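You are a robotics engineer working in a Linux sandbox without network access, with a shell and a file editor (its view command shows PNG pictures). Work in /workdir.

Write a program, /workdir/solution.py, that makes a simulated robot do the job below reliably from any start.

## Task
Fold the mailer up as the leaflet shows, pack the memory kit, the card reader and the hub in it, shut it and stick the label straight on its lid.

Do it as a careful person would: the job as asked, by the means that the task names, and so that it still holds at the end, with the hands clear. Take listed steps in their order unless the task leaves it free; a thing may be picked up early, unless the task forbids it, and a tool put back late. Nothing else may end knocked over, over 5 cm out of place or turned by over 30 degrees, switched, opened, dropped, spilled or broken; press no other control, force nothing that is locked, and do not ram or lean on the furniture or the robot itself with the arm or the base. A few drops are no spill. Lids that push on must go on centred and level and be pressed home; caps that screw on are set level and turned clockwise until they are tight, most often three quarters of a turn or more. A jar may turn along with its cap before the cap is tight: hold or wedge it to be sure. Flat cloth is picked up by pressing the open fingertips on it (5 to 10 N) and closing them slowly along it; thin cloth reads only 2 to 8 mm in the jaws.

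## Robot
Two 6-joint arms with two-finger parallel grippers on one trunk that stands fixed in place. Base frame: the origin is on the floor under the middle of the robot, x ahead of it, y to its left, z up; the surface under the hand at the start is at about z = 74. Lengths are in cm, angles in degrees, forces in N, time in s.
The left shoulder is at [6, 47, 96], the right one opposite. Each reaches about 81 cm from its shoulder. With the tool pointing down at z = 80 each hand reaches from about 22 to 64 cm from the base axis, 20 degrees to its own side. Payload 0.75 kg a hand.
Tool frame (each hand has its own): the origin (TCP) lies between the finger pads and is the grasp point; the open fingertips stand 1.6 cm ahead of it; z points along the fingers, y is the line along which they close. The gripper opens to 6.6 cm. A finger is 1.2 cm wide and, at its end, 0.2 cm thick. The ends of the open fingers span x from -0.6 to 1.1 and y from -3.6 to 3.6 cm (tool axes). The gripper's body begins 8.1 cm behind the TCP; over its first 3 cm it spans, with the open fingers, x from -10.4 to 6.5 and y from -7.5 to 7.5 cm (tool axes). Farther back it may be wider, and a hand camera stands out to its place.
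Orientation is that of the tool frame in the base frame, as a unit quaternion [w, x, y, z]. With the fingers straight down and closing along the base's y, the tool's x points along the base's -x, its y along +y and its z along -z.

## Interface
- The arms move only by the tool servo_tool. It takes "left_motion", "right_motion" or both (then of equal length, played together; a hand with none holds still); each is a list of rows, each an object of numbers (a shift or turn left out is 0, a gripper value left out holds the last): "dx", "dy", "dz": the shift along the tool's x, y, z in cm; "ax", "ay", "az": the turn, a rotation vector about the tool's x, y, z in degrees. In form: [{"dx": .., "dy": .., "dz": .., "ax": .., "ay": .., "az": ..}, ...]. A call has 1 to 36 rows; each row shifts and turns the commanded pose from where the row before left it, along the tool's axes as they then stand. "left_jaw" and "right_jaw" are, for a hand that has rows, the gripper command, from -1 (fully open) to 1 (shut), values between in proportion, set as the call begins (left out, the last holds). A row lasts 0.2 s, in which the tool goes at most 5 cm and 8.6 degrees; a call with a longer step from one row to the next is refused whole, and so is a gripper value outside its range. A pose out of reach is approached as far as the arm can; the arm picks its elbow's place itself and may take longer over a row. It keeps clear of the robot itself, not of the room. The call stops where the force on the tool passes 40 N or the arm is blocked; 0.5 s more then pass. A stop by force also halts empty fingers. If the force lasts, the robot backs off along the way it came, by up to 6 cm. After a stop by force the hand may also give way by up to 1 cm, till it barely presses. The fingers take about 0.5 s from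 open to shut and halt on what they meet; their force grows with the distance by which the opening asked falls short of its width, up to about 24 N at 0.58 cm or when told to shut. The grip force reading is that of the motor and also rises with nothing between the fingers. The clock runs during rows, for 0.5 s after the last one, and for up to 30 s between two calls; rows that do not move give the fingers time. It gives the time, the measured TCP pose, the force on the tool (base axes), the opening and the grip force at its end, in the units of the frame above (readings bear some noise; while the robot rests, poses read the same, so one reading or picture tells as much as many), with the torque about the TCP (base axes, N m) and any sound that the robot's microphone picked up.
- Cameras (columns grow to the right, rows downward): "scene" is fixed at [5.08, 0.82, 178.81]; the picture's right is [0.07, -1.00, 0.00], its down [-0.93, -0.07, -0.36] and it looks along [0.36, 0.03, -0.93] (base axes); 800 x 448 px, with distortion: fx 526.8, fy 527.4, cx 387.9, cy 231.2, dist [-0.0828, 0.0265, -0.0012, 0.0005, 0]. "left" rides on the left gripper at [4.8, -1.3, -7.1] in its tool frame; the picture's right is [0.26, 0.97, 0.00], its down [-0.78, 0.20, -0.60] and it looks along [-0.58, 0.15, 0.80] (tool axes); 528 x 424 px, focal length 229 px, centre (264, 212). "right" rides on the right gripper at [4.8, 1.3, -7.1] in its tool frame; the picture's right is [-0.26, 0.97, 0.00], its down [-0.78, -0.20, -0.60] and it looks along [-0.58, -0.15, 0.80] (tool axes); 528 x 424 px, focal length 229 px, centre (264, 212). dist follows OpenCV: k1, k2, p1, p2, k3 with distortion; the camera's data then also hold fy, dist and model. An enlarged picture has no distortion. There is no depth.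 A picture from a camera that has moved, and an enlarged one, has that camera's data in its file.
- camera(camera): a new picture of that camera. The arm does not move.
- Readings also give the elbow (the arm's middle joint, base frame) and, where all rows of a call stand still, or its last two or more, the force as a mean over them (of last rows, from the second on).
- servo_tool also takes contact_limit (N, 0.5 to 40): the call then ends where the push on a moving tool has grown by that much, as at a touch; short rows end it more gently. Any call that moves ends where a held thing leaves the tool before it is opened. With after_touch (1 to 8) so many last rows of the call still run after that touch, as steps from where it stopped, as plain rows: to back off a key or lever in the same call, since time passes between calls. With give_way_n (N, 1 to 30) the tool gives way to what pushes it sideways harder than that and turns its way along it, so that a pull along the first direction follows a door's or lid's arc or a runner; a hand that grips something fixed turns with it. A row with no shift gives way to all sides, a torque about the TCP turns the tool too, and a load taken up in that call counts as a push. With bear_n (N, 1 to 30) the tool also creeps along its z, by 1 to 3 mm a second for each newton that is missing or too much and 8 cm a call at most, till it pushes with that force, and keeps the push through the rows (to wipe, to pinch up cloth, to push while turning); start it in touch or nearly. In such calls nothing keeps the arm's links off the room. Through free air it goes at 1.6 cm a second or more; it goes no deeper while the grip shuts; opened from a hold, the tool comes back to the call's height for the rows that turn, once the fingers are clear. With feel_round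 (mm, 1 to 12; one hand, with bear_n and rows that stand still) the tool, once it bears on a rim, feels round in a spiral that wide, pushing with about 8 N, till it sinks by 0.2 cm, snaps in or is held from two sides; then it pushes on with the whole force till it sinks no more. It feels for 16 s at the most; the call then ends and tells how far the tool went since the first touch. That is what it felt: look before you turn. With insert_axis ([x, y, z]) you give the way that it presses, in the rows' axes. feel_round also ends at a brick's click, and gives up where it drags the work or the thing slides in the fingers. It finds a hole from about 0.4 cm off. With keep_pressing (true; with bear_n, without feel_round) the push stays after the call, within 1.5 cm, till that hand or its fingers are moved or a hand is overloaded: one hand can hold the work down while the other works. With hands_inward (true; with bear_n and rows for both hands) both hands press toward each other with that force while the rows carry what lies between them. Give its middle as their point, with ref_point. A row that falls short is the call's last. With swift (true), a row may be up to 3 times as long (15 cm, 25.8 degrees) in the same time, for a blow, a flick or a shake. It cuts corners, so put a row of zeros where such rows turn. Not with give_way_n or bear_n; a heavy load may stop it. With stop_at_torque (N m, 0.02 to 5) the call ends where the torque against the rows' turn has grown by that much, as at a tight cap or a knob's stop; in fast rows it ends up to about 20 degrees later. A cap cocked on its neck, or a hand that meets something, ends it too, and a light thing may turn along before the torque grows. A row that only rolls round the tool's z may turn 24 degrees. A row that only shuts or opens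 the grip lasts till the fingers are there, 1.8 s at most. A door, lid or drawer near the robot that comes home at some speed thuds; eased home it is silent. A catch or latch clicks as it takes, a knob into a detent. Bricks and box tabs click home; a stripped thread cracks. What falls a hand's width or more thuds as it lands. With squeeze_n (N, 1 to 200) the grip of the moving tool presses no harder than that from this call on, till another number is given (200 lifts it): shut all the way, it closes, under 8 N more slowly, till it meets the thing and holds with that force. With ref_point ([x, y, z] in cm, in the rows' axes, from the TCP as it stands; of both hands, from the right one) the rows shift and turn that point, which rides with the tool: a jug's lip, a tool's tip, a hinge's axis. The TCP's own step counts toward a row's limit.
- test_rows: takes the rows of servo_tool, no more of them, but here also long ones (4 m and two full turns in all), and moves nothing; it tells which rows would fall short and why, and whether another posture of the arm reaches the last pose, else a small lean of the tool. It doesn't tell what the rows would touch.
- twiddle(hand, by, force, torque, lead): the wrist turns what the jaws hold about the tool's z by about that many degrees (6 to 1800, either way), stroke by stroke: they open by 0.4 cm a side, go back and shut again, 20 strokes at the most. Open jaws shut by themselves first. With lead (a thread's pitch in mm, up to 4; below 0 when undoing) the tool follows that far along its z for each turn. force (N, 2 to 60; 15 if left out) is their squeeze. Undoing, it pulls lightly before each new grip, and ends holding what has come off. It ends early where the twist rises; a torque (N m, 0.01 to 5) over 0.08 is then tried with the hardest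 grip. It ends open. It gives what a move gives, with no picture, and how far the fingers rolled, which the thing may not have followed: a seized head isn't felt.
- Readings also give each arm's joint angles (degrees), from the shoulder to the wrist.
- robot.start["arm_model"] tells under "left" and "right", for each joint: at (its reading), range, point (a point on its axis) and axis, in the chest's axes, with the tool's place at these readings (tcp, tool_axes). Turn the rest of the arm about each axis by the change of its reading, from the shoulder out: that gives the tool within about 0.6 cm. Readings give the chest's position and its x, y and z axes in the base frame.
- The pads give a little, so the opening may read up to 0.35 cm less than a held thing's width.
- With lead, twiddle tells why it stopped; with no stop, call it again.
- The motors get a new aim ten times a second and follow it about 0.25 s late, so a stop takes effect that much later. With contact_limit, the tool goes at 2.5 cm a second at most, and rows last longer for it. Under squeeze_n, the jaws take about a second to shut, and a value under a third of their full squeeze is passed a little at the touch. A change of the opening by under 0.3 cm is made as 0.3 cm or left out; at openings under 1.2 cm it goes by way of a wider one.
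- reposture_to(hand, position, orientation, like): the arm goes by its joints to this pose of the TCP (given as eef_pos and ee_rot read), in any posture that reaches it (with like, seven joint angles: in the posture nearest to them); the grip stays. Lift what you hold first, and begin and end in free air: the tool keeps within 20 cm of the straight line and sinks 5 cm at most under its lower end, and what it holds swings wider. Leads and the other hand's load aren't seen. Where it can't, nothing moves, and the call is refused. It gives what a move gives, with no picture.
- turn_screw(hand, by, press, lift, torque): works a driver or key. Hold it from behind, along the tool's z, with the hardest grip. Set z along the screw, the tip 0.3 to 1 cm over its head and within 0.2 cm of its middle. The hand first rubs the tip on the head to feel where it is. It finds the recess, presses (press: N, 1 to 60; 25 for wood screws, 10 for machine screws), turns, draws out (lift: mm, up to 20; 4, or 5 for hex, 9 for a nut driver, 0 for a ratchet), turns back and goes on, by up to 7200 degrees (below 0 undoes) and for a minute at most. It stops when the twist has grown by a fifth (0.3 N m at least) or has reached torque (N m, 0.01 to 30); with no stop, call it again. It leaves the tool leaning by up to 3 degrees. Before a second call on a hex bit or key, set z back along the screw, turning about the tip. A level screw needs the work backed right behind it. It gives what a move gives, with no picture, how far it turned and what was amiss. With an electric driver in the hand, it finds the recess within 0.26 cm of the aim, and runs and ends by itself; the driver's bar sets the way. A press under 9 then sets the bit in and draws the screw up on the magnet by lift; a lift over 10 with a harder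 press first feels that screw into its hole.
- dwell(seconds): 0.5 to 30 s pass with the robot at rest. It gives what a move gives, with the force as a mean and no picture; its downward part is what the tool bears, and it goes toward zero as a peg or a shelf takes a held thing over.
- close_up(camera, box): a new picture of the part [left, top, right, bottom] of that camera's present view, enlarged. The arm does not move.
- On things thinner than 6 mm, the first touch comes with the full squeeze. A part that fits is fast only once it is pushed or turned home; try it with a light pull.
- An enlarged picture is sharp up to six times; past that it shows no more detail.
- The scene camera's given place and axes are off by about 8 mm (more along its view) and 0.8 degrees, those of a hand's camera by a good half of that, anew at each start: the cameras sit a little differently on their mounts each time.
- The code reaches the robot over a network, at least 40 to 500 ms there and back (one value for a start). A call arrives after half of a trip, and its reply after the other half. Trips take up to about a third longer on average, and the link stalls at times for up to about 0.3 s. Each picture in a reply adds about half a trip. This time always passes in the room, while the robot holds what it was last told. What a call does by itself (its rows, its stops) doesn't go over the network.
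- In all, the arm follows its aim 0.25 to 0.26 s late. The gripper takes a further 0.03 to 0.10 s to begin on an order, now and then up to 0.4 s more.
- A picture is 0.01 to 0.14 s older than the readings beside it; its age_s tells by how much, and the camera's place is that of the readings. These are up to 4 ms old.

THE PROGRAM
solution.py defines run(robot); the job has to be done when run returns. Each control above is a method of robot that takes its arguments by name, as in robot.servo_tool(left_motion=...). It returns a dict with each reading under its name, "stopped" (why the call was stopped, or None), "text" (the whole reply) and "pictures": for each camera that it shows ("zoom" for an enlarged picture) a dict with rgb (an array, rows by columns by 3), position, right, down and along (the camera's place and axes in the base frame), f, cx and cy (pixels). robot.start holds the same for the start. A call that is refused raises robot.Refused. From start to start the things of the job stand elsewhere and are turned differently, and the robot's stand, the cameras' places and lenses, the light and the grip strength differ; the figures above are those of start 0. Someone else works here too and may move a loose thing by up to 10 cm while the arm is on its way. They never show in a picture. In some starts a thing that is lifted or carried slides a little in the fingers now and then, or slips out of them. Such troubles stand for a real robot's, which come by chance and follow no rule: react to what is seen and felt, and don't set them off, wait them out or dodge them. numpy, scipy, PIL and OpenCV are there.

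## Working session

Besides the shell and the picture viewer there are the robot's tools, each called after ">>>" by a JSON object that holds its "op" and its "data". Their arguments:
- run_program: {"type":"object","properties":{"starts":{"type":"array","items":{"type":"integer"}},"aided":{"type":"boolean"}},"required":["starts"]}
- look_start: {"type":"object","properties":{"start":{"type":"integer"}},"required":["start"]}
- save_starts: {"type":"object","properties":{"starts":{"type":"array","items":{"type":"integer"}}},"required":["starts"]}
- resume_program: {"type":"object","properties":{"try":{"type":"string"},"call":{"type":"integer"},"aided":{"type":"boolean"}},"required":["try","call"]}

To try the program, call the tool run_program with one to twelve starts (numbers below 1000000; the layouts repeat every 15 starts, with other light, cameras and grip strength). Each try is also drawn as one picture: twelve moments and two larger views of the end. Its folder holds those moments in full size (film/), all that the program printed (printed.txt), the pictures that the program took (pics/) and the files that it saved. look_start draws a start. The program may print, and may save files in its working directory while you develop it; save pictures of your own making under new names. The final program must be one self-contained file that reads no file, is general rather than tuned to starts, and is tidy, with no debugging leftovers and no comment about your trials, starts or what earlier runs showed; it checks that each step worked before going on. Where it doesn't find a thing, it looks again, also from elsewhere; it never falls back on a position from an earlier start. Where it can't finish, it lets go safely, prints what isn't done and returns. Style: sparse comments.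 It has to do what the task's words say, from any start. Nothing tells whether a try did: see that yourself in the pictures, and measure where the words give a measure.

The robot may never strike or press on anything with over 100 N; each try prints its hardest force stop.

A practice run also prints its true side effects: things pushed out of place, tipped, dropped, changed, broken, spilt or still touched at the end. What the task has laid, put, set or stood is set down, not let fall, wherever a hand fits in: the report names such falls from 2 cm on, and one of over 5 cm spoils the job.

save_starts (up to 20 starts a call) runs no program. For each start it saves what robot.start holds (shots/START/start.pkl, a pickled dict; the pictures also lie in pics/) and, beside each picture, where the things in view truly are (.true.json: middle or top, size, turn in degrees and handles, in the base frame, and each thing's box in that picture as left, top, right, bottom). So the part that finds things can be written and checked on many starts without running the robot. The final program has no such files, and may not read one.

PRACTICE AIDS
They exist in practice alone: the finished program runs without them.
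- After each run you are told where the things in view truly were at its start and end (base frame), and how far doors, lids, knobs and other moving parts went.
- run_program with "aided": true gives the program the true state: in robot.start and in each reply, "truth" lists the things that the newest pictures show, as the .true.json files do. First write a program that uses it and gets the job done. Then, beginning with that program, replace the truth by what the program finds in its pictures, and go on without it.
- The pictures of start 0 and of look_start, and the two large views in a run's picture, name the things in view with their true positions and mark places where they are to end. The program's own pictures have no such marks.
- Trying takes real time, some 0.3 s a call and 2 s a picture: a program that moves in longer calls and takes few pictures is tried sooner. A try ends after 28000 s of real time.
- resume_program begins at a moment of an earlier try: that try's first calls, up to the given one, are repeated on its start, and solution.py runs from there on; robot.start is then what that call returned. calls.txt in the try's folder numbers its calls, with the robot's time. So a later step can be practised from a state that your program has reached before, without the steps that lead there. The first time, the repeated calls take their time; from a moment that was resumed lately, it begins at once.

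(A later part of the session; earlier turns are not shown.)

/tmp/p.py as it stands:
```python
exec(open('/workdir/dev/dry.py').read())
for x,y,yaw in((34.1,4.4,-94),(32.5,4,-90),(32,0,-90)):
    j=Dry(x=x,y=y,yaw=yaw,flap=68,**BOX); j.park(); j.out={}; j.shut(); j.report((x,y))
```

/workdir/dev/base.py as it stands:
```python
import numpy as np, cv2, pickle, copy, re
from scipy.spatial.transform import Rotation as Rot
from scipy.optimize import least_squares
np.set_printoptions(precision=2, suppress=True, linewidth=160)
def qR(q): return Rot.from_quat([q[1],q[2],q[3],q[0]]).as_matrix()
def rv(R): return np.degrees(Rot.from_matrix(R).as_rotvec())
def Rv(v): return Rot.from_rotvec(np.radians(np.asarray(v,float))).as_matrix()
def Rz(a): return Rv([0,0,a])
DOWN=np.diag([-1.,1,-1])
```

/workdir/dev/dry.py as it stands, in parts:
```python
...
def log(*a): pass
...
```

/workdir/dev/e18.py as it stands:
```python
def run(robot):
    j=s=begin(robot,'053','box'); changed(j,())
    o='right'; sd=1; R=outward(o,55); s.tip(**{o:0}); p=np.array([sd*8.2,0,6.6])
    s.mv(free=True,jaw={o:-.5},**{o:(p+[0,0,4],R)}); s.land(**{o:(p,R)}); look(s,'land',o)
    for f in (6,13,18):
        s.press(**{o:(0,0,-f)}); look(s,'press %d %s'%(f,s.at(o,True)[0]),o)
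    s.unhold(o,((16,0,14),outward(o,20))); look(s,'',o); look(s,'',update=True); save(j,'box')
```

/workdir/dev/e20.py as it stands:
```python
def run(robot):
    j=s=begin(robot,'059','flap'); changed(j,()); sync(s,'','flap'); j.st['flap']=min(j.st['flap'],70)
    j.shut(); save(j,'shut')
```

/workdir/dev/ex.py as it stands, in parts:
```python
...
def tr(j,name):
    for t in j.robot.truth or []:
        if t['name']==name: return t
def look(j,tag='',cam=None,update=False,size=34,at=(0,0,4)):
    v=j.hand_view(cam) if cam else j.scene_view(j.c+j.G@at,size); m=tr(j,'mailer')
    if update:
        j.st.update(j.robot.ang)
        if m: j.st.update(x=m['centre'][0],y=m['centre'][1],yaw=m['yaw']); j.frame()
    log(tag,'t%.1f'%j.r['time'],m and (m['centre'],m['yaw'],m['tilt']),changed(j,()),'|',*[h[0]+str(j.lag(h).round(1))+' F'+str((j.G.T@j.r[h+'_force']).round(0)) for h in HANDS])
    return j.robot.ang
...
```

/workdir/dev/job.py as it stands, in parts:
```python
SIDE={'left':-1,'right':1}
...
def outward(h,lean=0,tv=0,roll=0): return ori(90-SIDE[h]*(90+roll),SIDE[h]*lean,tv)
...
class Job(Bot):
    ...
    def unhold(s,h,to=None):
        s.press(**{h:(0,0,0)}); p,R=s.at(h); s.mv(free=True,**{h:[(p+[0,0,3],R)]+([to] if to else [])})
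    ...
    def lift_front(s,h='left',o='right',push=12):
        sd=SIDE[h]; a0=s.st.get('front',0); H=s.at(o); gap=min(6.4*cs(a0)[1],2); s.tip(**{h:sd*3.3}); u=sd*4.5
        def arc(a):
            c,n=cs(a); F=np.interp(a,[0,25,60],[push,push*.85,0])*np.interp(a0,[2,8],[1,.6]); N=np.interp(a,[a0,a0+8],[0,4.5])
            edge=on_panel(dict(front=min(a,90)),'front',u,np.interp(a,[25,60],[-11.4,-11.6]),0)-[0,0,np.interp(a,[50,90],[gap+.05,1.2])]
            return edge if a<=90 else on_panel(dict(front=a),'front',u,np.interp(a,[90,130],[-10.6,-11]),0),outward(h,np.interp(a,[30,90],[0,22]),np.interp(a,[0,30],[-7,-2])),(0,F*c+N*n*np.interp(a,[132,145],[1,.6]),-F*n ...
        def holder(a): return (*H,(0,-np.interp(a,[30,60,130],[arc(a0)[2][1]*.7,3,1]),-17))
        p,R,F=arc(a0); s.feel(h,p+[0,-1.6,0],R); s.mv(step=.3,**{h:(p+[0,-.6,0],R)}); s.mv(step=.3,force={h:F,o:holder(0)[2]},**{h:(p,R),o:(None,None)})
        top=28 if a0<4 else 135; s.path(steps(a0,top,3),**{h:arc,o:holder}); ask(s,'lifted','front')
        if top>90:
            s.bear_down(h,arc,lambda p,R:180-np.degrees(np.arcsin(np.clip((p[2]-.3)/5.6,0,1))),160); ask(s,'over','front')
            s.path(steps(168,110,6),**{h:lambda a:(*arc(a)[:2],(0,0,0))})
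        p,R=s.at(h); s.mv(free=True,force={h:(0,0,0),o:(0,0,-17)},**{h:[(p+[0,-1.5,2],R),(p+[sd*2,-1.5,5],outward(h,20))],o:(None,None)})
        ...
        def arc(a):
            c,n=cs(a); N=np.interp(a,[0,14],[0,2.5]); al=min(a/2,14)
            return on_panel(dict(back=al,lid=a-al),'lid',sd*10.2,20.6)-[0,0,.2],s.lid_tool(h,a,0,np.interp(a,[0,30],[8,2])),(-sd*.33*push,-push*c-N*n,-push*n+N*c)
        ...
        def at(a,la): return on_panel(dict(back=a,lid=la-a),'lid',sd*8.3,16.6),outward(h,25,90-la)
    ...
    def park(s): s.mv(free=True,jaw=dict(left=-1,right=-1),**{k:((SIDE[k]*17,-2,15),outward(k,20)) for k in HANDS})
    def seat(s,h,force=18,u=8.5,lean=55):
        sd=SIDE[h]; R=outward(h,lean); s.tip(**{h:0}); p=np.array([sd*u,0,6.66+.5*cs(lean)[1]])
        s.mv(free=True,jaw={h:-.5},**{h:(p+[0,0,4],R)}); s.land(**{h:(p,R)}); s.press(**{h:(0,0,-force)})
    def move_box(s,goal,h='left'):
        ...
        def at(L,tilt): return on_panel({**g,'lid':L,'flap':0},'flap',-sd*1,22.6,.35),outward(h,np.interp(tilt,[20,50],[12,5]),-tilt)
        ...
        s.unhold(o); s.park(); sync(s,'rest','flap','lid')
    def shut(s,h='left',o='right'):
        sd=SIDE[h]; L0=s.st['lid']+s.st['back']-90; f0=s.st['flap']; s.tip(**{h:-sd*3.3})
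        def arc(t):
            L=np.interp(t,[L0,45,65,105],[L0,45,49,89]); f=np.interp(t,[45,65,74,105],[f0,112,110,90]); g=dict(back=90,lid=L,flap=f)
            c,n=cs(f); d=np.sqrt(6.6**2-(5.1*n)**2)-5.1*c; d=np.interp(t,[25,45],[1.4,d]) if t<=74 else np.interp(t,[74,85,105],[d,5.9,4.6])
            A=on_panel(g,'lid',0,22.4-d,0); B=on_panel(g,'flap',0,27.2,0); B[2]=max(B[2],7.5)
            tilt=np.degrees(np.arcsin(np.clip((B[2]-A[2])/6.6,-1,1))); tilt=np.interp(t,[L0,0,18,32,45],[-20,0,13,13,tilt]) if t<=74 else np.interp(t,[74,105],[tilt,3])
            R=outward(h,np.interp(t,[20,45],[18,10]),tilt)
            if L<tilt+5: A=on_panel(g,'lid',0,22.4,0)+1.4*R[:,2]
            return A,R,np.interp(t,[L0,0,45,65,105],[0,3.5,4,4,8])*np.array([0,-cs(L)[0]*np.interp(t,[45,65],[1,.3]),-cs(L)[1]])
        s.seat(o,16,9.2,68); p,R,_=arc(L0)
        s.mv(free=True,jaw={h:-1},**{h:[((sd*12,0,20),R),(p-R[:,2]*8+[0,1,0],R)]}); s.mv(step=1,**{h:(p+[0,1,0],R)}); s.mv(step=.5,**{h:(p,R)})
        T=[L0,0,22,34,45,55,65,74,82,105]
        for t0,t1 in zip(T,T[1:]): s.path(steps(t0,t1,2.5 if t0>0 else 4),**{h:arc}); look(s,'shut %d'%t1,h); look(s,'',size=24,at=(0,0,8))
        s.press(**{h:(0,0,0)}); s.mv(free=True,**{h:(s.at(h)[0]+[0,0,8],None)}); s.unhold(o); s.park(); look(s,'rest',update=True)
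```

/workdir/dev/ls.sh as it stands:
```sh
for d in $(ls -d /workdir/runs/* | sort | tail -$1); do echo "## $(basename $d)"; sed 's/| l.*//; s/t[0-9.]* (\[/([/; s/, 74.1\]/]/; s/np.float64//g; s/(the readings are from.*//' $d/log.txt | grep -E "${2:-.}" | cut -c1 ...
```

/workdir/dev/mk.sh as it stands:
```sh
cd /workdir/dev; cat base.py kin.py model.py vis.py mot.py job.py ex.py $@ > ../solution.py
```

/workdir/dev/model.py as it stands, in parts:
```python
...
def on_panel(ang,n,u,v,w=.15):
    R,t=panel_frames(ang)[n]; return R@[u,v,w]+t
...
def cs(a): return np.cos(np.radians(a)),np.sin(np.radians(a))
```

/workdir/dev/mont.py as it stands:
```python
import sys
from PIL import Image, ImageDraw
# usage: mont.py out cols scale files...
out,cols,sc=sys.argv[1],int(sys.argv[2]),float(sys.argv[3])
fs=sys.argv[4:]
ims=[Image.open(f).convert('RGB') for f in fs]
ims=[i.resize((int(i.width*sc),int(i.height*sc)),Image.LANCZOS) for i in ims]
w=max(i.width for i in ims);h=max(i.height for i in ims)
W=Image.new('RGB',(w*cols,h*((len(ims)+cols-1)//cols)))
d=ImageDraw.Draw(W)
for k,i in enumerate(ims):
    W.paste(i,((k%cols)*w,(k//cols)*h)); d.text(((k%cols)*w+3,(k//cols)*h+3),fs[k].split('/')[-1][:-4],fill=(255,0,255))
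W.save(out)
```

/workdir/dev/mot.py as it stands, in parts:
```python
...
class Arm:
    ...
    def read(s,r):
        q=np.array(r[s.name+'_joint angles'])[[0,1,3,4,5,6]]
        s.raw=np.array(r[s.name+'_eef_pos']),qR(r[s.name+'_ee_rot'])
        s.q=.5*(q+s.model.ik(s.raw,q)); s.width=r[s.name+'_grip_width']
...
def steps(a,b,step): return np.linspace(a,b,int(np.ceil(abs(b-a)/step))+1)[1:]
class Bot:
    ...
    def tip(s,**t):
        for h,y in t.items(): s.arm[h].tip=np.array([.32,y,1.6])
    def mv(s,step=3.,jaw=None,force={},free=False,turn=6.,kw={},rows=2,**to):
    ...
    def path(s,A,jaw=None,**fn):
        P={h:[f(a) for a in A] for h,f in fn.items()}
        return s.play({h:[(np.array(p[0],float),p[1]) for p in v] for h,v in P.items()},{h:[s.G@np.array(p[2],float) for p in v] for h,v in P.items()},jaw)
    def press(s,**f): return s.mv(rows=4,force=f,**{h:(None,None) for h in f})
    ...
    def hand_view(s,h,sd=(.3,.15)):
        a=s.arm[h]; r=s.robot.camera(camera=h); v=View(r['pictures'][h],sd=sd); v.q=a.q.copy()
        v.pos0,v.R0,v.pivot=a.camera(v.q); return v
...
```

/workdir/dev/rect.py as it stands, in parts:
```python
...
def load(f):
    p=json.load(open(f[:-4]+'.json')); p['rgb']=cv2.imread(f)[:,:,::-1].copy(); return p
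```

View /tmp/a.png

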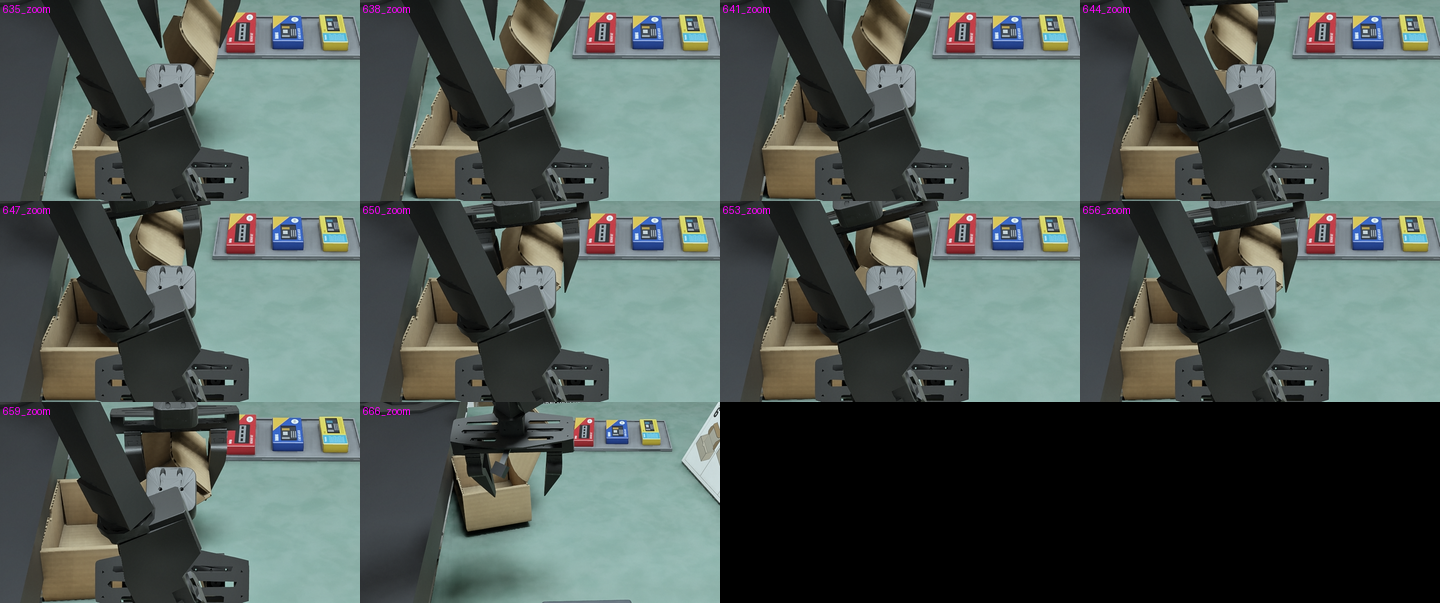

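```bash
cd /workdir; head -3 runs/060*/log.txt | cut -c1-200; grep -n "flap\|forked\|^in" runs/059*/log.txt | cut -c1-200; python3 - <<'E'
import pickle,sys
sys.path.insert(0,'/workdir/dev')
exec(open('/workdir/dev/base.py').read())
for tag in('056_start3/state_wL','019_start3/state_flat'):
    d,arms,*_=pickle.load(open('/workdir/runs/%s.pkl'%tag,'rb')); print({h:a['fix'] for h,a in arms.items()})
E
```

```text
 t819.7 ([34.1, 4.4, 74.1], -94.0, 0) flap=128 | l[0.  0.1 0.4] F[ 3.  5. -1.] r[-0.   0.   0.2] F[ 1. -0. -5.]
shut 0 t838.2 ([28.2, 5.2, 74.2], -99.0, 0) back=90 lid=-30 flap=67 | l[ 0.8 -0.8 -0.2] F[ 7.  7. -0.] r[ 0.9 -0.4 -2.4] F[-0. -1.  2.]
 t838.2 ([28.2, 5.2, 74.2], -99.0, 0)  | l[ 0.8 -0.8 -0.2] F[ 7.  7. -0.] r[ 0.9 -0.4 -2.4] F[-0. -1.  2.]
1:in t791.4 ([32.8, 3.8, 74.1], -90.0, 0) back=89 lid=-39 flap=0 | l[0.  0.2 0.2] F[-8. -7. -0.] r[-0.2  0.3  0.2] F[ 5. -4. 22.]
4:forked 0.4 t802.5 ([32.9, 3.9, 74.1], -91.0, 0) lid=-51 flap=65 | l[-0.5  1.4  1.6] F[9. 8. 2.] r[-0.2  0.4  0.2] F[-1.  1. 13.]
5:flap 0.5 t806.0 ([33.4, 4.0, 74.3], -92.0, 1) back=85 lid=-59 flap=99 | l[0.  0.3 0.8] F[-0. -2.  3.] r[-0.1  0.5  0.1] F[-1. -0. 12.]
6:flap 1.0 t808.9 ([34.3, 4.0, 74.3], -94.0, 1) front=92 lid=-65 flap=128 | l[ 0.4 -0.3  0.4] F[ 0. -3.  4.] r[0.1 0.7 0.1] F[ 1. -3. 10.]
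7:rest t819.7 ([34.1, 4.4, 74.1], -94.0, 0) lid=-39 flap=128 | l[0.  0.1 0.4] F[ 3.  4. -1.] r[-0.   0.   0.2] F[ 1. -1. -5.]
8:== saved flap call 558 t 819.7
{'left': array([-0.1 , -0.12,  0.11, -0.84,  0.07,  0.45,  0.7 ,  0.11, -0.12,  0.84, -0.37, -1.36, -0.04, -0.07, -0.15]), 'right': array([-0.67,  0.25, -0.48,  2.21,  0.08, -2.98, -0.23, -0.02,  0.54,  0.31,  0.06, -0.47,  0.05,  0.08, -0.04])}
{'left': array([-0.1 , -0.12,  0.11, -0.84,  0.07,  0.45,  0.7 ,  0.11, -0.12,  0.84, -0.37, -1.36, -0.04, -0.07, -0.15]), 'right': array([-0.67,  0.25, -0.48,  2.21,  0.08, -2.98, -0.23, -0.02,  0.54,  0.31,  0.06, -0.47,  0.05,  0.08, -0.16])}
```

```bash
cd /workdir; python3 - <<'E'
p='/workdir/dev/job.py'; t=open(p).read()
t=t.replace("""    def seat(s,h,force=18,u=8.5,lean=55):
        sd=SIDE[h]; R=outward(h,lean); s.tip(**{h:0}); p=np.array([sd*u,0,6.66+.5*cs(lean)[1]])
        s.mv(free=True,jaw={h:-.5},""","""    def seat(s,h,force=18,u=8.5,v=0,width=5,lean=55):
        sd=SIDE[h]; R=outward(h,lean); s.tip(**{h:0}); p=np.array([sd*u,v,6.66+.5*cs(lean)[1]])
        s.mv(free=True,jaw={h:1-width/3.3},""")
t=t.replace("s.seat(o,16,9.2,68); p,R,_=arc(L0)","s.seat(o,19,8.5,-2,4.2); look(s,'seat',o); p,R,_=arc(L0)")
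t=t.replace("""        for t0,t1 in zip(T,T[1:]): s.path(steps(t0,t1,2.5 if t0>0 else 4),**{h:arc}); look(s,'shut %d'%t1,h); look(s,'',size=24,at=(0,0,8))
        s.press(**{h:(0,0,0)}); s.mv(free=True,**{h:(s.at(h)[0]+[0,0,8],None)}); s.unhold(o); s.park()""","""        H=s.at(o)
        for t0,t1 in zip(T,T[1:]):
            if t0==74: s.press(**{o:(0,0,0)}); s.mv(free=True,**{o:(H[0]+[-sd*5,0,2],None)}); H=None
            s.path(steps(t0,t1,2.5 if t0>0 else 4),**{h:arc},**({o:lambda t:(*H,(0,-.7*arc(t)[2][1],-19))} if H else {})); look(s,'shut %d'%t1,h); look(s,'',o); s.hand_view(o)
            if abs(tr(s,'mailer')['centre'][0]-s.st['x'])>2.5: return
        s.press(**{h:(0,0,0)}); s.mv(free=True,**{h:(s.at(h)[0]+[0,0,8],None)}); s.park()""").replace("look(s,'',o); s.hand_view(o)\n","look(s,'',o)\n")
open(p,'w').write(t)
E
sh dev/mk.sh e20.py
```

```text
(no output)
```

>>> {"op": "resume_program", "data": {"try": "runs/059_start3", "call": 558, "aided": true}}

```text
start 3: the program ran to its end; ended at 864 s after 40 calls; force stops 1, the hardest at 40 N; side effects: post mailer lid is still touched; picture: runs/061_start3/film.png
truly, at the start (base frame, cm): mailer middle [35.4, 11.3, 74.1], turned -87.0 degrees; memory kit middle [45.4, 42.0, 75.2], turned 82.0 degrees; mailer inside top [35.8, 11.3, 74.3], turned -87.0 degrees; card reader middle [52.9, 40.9, 75.2], turned 82.0 degrees; hub middle [60.5, 39.9, 75.2], turned 82.0 degrees; label middle [32.9, -32.3, 81.5], turned -95.0 degrees; mailer right outer wall middle [35.9, -1.3, 74.1], turned to -0.0 degrees (shut 90.0, open 0.0); mailer right wall top middle [36.1, -4.8, 74.1], turned to 0.0 degrees (shut 90.0, open 0.0); mailer right inner wall middle [36.2, -8.4, 74.1],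 turned to 0.0 degrees (shut 90.0, open 0.0); mailer right front ear middle [27.4, -0.4, 74.1], turned to -0.0 degrees (shut 90.0, open 0.0); mailer right back ear middle [44.4, 0.3, 74.1], turned to 0.0 degrees (shut 90.0, open 0.0); mailer left inner wall middle [34.5, 31.0, 74.1], turned to 0.0 degrees (shut 90.0, open 0.0); mailer left wall top middle [34.6, 27.5, 74.1], turned to 0.0 degrees (shut 90.0, open 0.0); order tray middle [52.9, 40.9, 74.4], turned 82.0 degrees; mailer left back ear middle [43.3, 23.1, 74.1], turned to 0.0 degrees (shut 90.0, open 0.0); mailer front wall middle [26.7, 10.9, 74.1], turned to 0.0 degrees (shut 90.0, open 0.0)
truly, at the end (base frame, cm): mailer middle [38.2, 5.3, 74.1], turned -93.0 degrees; memory kit middle [45.4, 42.0, 75.2], turned 82.0 degrees; card reader middle [52.9, 40.9, 75.2], turned 82.0 degrees; hub middle [60.5, 39.9, 75.2], turned 82.0 degrees; label middle [32.9, -32.3, 81.5], turned -95.0 degrees; mailer tuck flap middle [30.3, 5.7, 80.1], turned to 18.0 degrees (shut 90.0, open 0.0); mailer front wall middle [32.8, 5.5, 77.4], turned to 89.4 degrees (shut 90.0, open 0.0); mailer lid middle [38.2, 5.3, 80.8], turned to 87.4 degrees (shut 90.0, open 0.0); mailer right wall top middle [37.8, -3.7, 80.6], turned to 93.9 degrees (shut 90.0, open 0.0); mailer right lid wing middle [37.8, -2.8, 78.4], turned to 94.0 degrees (shut 90.0, open 0.0); mailer right outer wall middle [37.8, -4.1, 77.4], turned to 89.6 degrees (shut 90.0, open 0.0); mailer left lid wing middle [38.6, 13.3, 78.4], turned to 95.0 degrees (shut 90.0, open 0.0); mailer left wall top middle [38.7, 14.3, 80.6], turned to 93.6 degrees (shut 90.0, open 0.0); mailer left inner wall middle [38.7, 13.9, 77.4], turned to 85.8 degrees (shut 90.0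, open 0.0); mailer left outer wall middle [38.7, 14.6, 77.4], turned to 89.6 degrees (shut 90.0, open 0.0); mailer back wall middle [43.5, 5.0, 77.4], turned to 91.2 degrees (shut 90.0, open 0.0)
truly, parts that move: mailer right outer wall turns from 90 (shut) to 0 (open) degrees: -0 at the start, -0 to 89.6 on the way, 89.6 at the end; mailer right wall top turns from 90 (shut) to 0 (open) degrees: 0 at the start, 0 to 94.9 on the way, 93.9 at the end; mailer right inner wall turns from 90 (shut) to 0 (open) degrees: 0 at the start, 0 to 85.8 on the way, 85.5 at the end; mailer right front ear turns from 90 (shut) to 0 (open) degrees: -0 at the start, -0 to -0 on the way, -0 at the end; mailer right back ear turns from 90 (shut) to 0 (open) degrees: 0 at the start, 0 to 0 on the way, 0 at the end; mailer left inner wall turns from 90 (shut) to 0 (open) degrees: 0 at the start, 0 to 85.8 on the way, 85.8 at the end; mailer left wall top turns from 90 (shut) to 0 (open) degrees: 0 at the start, 0 to 93.7 on the way, 93.6 at the end; mailer left back ear turns from 90 (shut) to 0 (open) degrees: 0 at the start, 0 to 89.5 on the way, 89.5 at the end
```

```bash
cd /workdir; sed 's/t[0-9.]* (\[/([/; s/np.float64//g' runs/061*/log.txt | cut -c1-170 | grep -v '^ ([^=]*$'; python3 dev/mont.py /tmp/a.png 4 0.6 $(ls runs/061*/pics/*right.png | tail -10 | head -8)
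```

```text
 ([34.1, 4.4, 74.1], -94.0, 0) front=90 back=90 lid=-44 flap=128 | l[0.  0.1 0.4] F[ 3.  5. -1.] r[-0.   0.   0.2] F[ 1. -0. -5.]
seat ([34.2, 4.4, 74.2], -94.0, 0) lid=-39 | l[-0.   0.   0.4] F[ 3.  1. -1.] r[-0.4  0.   0.3] F[ 2. -2. 20.]
shut 0 ([34.1, 4.4, 74.2], -93.0, 0) lid=4 flap=67 | l[ 0.6 -0.5 -0.2] F[ 6.  8. -0.] r[-0.4  0.4  0.2] F[-1. -1. 20.]
shut 22 ([34.0, 4.5, 74.1], -93.0, 0) lid=22 flap=56 | l[ 0.9 -0.4  0.1] F[12. 12.  1.] r[-0.4  0.5  0.3] F[-1. -1. 19.]
shut 34 ([34.0, 4.5, 74.1], -93.0, 0) lid=28 flap=53 | l[0.9 0.2 1.1] F[ 9. 12.  5.] r[-0.3  0.5  0.3] F[-2.  0. 19.]
shut 45 ([34.0, 4.5, 74.1], -93.0, 0) lid=40 | l[ 1.  -0.6  1.6] F[ 0. -1. 13.] r[-0.3  0.5  0.3] F[-2.  0. 18.]
shut 55 ([34.6, 3.9, 74.1], -93.0, 0) back=85 lid=54 wingR=98 flap=51 | l[ 1.6 -1.1  1.9] F[ -7. -10.  24.] r[-0.2  0.6  0.1] F[-2.  2. 17.]
  !! 584 850.9 ['stopped in row 4 (left hand): the force on the tool passed its limit at 40 N (the readings are from after the stop); the commanded pose is now the measur
shut 65 ([36.0, 2.9, 74.2], -95.0, 0) back=88 lid=47 wingR=103 flap=54 | l[0. 0. 0.] F[-3. -2.  6.] r[0. 0. 0.] F[ 1. -1. -0.]
shut 74 ([36.1, 2.8, 74.1], -94.0, 0) back=85 lid=62 wingR=105 flap=49 | l[ 2.5 -1.5  2.8] F[ 5. -4. 17.] r[ 0.4  1.1 -0. ] F[-11.   9.   3.]
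shut 82 ([36.4, 3.2, 75.5], -94.0, 15) lid=73 wingR=94 flap=43 | l[2.  0.5 2.9] F[ 0. -4. 16.] r[-0.1  0.1  0.4] F[-5.  4. -5.]
  !! 595 861.0 ['stopped in row 4 (left hand): the held thing left the tool; the commanded pose is now the measured one']
shut 105 ([38.2, 5.3, 74.1], -93.0, 0) back=90 lid=87 flap=18 | l[-0.1  0.3  0.2] F[ 2.  4. 10.] r[-0.   0.1  0.5] F[-2.  3. -5.]
== saved shut call 598 t 863.6
```

View /tmp/a.png

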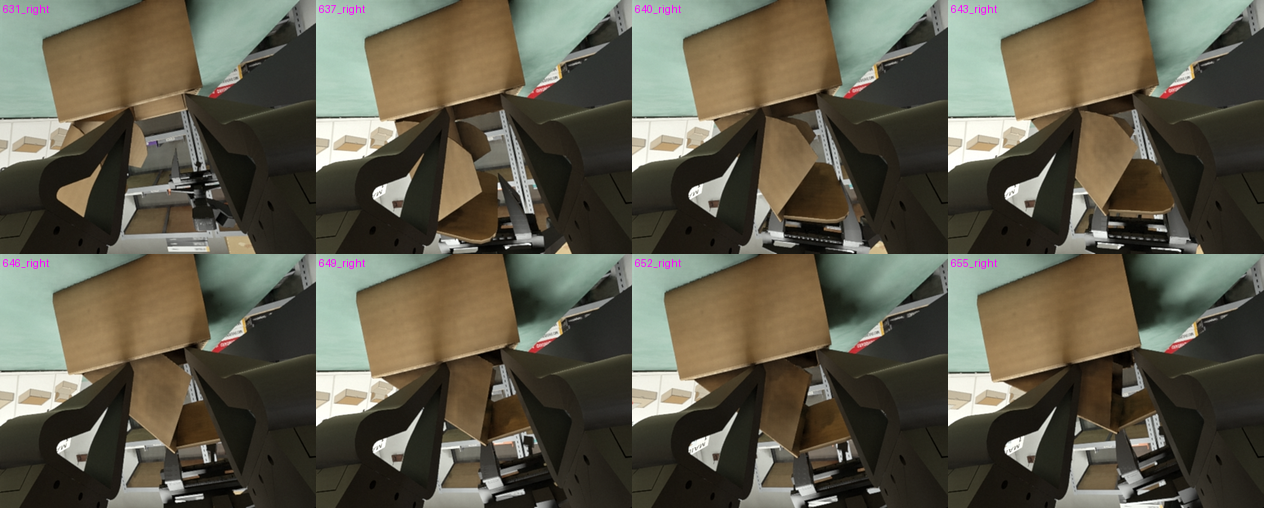

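```bash
cd /workdir; python3 - <<'E'
p='/workdir/dev/job.py'; t=open(p).read()
a=t.index("    def shut(s"); t=t[:a]+'''    def shut(s,h='left',o='right'):
        sd=SIDE[h]; L0=s.st['lid']+s.st['back']-90; f0=s.st['flap']; s.tip(**{h:-sd*3.3})
        def arc(t):
            L=np.interp(t,[L0,38,50,70,110],[L0,38,44,49,89]); f=np.interp(t,[L0,0,50,70,79,110],[f0,f0+6,f0+6,112,110,90]); g=dict(back=90,lid=L,flap=f)
            c,n=cs(f); d=np.sqrt(6.6**2-(5.*n)**2)-5.*c; d=np.interp(t,[38,50],[-1.2,d]) if t<=79 else np.interp(t,[79,90,110],[d,5.9,4.6])
            A=on_panel(g,'lid' if d>0 else 'flap',0,22.25-d+.1*np.sign(d),0); B=on_panel(g,'flap',0,27.1,0); B[2]=max(B[2],7.5)
            tilt=np.degrees(np.arcsin(np.clip((B[2]-A[2])/6.6,-1,1))); tilt=np.interp(t,[L0,0,30,46,50],[-15,0,8,8,tilt]) if t<=79 else np.interp(t,[79,110],[tilt,3])
            return A,outward(h,np.interp(t,[20,45],[18,10]),tilt),np.array([0,np.interp(t,[L0,0,38,50,70,110],[0,-4,-1.5,-1.5,0,0]),np.interp(t,[L0,0,38,110],[0,-3,-5,-8])])
        s.seat(o,19,8.7,-2,4.2); look(s,'seat',o); p,R,_=arc(L0)
        s.mv(free=True,jaw={h:-1},**{h:[((sd*12,0,20),R),(p-R[:,2]*8+[0,1,0],R)]}); s.mv(step=1,**{h:(p+[0,1,0],R)}); s.mv(step=.5,**{h:(p,R)})
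        T=[L0,0,22,38,50,60,70,79,87,110]; H=s.at(o)
        for t0,t1 in zip(T,T[1:]):
            if t0==79: s.press(**{o:(0,0,0)}); s.mv(free=True,**{o:(H[0]+[-sd*5,0,2],None)}); H=None
            stop=s.path(steps(t0,t1,4 if t1<=38 else 1.5),**{h:arc},**({o:lambda t:(*H,(0,-.7*arc(t)[2][1],-19))} if H else {})); look(s,'shut %d'%t1,o)
            if stop or abs(tr(s,'mailer')['centre'][0]-s.st['x'])>2.5: return
        s.press(**{h:(0,0,0)}); s.mv(free=True,**{h:(s.at(h)[0]+[0,0,8],None)}); s.park(); look(s,'rest',update=True)
'''
open(p,'w').write(t)
E
python3 /tmp/p.py; sh dev/mk.sh e20.py
cat > dev/lf.sh <<'E'
d=$(ls -d /workdir/runs/* | sort | tail -1); sed 's/t[0-9.]* (\[/([/; s/np.float64//g; s/(the readings are from.*//' $d/log.txt | cut -c1-170 | grep -v '^ ([^=]*$'
E
```

```text
Traceback (most recent call last):
  File "/tmp/p.py", line 3, in <module>
    j=Dry(x=x,y=y,yaw=yaw,flap=68,**BOX); j.park(); j.out={}; j.shut(); j.report((x,y))
                                                              ~~~~~~^^
  File "job", line 228, in shut
NameError: name 'tr' is not defined. Did you mean: 't0'?
```

>>> {"op": "resume_program", "data": {"try": "runs/059_start3", "call": 558, "aided": true}}

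```text
start 3: the program ran to its end; ended at 846 s after 18 calls; force stops 0; side effects: post mailer flap is still touched; picture: runs/062_start3/film.png
truly, at the start (base frame, cm): mailer middle [35.4, 11.3, 74.1], turned -87.0 degrees; memory kit middle [45.4, 42.0, 75.2], turned 82.0 degrees; mailer inside top [35.8, 11.3, 74.3], turned -87.0 degrees; card reader middle [52.9, 40.9, 75.2], turned 82.0 degrees; hub middle [60.5, 39.9, 75.2], turned 82.0 degrees; label middle [32.9, -32.3, 81.5], turned -95.0 degrees; mailer right outer wall middle [35.9, -1.3, 74.1], turned to -0.0 degrees (shut 90.0, open 0.0); mailer right wall top middle [36.1, -4.8, 74.1], turned to 0.0 degrees (shut 90.0, open 0.0); mailer right inner wall middle [36.2, -8.4, 74.1], turned to 0.0 degrees (shut 90.0, open 0.0); mailer right front ear middle [27.4, -0.4, 74.1], turned to -0.0 degrees (shut 90.0, open 0.0); mailer right back ear middle [44.4, 0.3, 74.1], turned to 0.0 degrees (shut 90.0, open 0.0); mailer left inner wall middle [34.5, 31.0, 74.1], turned to 0.0 degrees (shut 90.0, open 0.0); mailer left wall top middle [34.6, 27.5, 74.1], turned to 0.0 degrees (shut 90.0, open 0.0); order tray middle [52.9, 40.9, 74.4], turned 82.0 degrees; mailer left back ear middle [43.3, 23.1, 74.1], turned to 0.0 degrees (shut 90.0, open 0.0); mailer front wall middle [26.7, 10.9, 74.1], turned to 0.0 degrees (shut 90.0, open 0.0)
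truly, at the end (base frame, cm): mailer middle [38.4, 4.1, 74.1], turned -98.0 degrees; memory kit middle [45.4, 42.0, 75.2], turned 82.0 degrees; mailer inside top [38.8, 4.1, 74.3], turned -98.0 degrees; card reader middle [52.9, 40.9, 75.2], turned 82.0 degrees; hub middle [60.5, 39.9, 75.2], turned 82.0 degrees; label middle [32.9, -32.3, 81.5], turned -95.0 degrees; mailer tuck flap middle [32.5, 4.9, 83.5], turned to 73.3 degrees (shut 90.0, open 0.0); mailer right wall top middle [37.2, -4.8, 80.6], turned to 93.4 degrees (shut 90.0, open 0.0); mailer right lid wing middle [36.9, -3.8, 81.0], turned to 94.0 degrees (shut 90.0, open 0.0); mailer right outer wall middle [37.1, -5.2, 77.4], turned to 89.6 degrees (shut 90.0, open 0.0); mailer right inner wall middle [37.2, -4.4, 77.4], turned to 85.9 degrees (shut 90.0, open 0.0); mailer lid middle [39.1, 4.0, 83.1], turned to 61.5 degrees (shut 90.0, open 0.0); mailer front wall middle [33.1, 4.9, 77.4], turned to 89.5 degrees (shut 90.0, open 0.0); mailer left lid wing middle [39.1, 12.1, 81.0], turned to 95.0 degrees (shut 90.0, open 0.0); mailer left wall top middle [39.7, 13.0, 80.6], turned to 93.6 degrees (shut 90.0, open 0.0); mailer left inner wall middle [39.6, 12.7, 77.4], turned to 85.7 degrees (shut 90.0, open 0.0)
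truly, parts that move: mailer right outer wall turns from 90 (shut) to 0 (open) degrees: -0 at the start, -0 to 90.4 on the way, 89.6 at the end; mailer right wall top turns from 90 (shut) to 0 (open) degrees: 0 at the start, 0 to 93.6 on the way, 93.4 at the end; mailer right inner wall turns from 90 (shut) to 0 (open) degrees: 0 at the start, 0 to 85.9 on the way, 85.9 at the end; mailer right front ear turns from 90 (shut) to 0 (open) degrees: -0 at the start, -0 to -0 on the way, -0 at the end; mailer right back ear turns from 90 (shut) to 0 (open) degrees: 0 at the start, 0 to 0 on the way, 0 at the end; mailer left inner wall turns from 90 (shut) to 0 (open) degrees: 0 at the start, 0 to 85.7 on the way, 85.7 at the end; mailer left wall top turns from 90 (shut) to 0 (open) degrees: 0 at the start, 0 to 93.7 on the way, 93.6 at the end; mailer left back ear turns from 90 (shut) to 0 (open) degrees: 0 at the start, 0 to 89.5 on the way, 89.5 at the end
```

```bash
cd /workdir; sh dev/lf.sh; python3 dev/mont.py /tmp/a.png 4 0.6 $(ls runs/062*/pics/*right.png | tail -8)
```

```text
 ([34.1, 4.4, 74.1], -94.0, 0) front=90 back=90 lid=-44 flap=128 | l[0.  0.1 0.4] F[ 3.  5. -1.] r[-0.   0.   0.2] F[ 1. -0. -5.]
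seat ([34.3, 4.6, 74.1], -94.0, 0) lid=-39 | l[-0.   0.   0.4] F[ 3.  3. -2.] r[-0.3  0.   0.1] F[ 3. -1. 22.]
shut 0 ([34.3, 4.6, 74.1], -94.0, 0) lid=12 flap=67 | l[ 0.3 -0.9 -0.4] F[4. 5. 1.] r[-0.1  0.3  0. ] F[ 2. -2. 20.]
shut 22 ([34.3, 4.6, 74.1], -94.0, 0) lid=33 | l[ 0.1 -0.8 -0.7] F[4. 5. 2.] r[-0.1  0.4 -0. ] F[ 2. -1. 22.]
shut 38 ([34.3, 4.6, 74.1], -94.0, 0) lid=45 | l[ 0.  -0.6 -0.5] F[1. 1. 4.] r[ 0.1  0.4 -0.3] F[ 6. -1. 22.]
shut 50 ([38.4, 4.1, 74.1], -98.0, 0) lid=62 flap=73 | l[ 0.3 -0.8 -0.8] F[5. 3. 1.] r[ 1.1 -0.  -2.5] F[-2.  1.  2.]
== saved shut call 576 t 845.0
```

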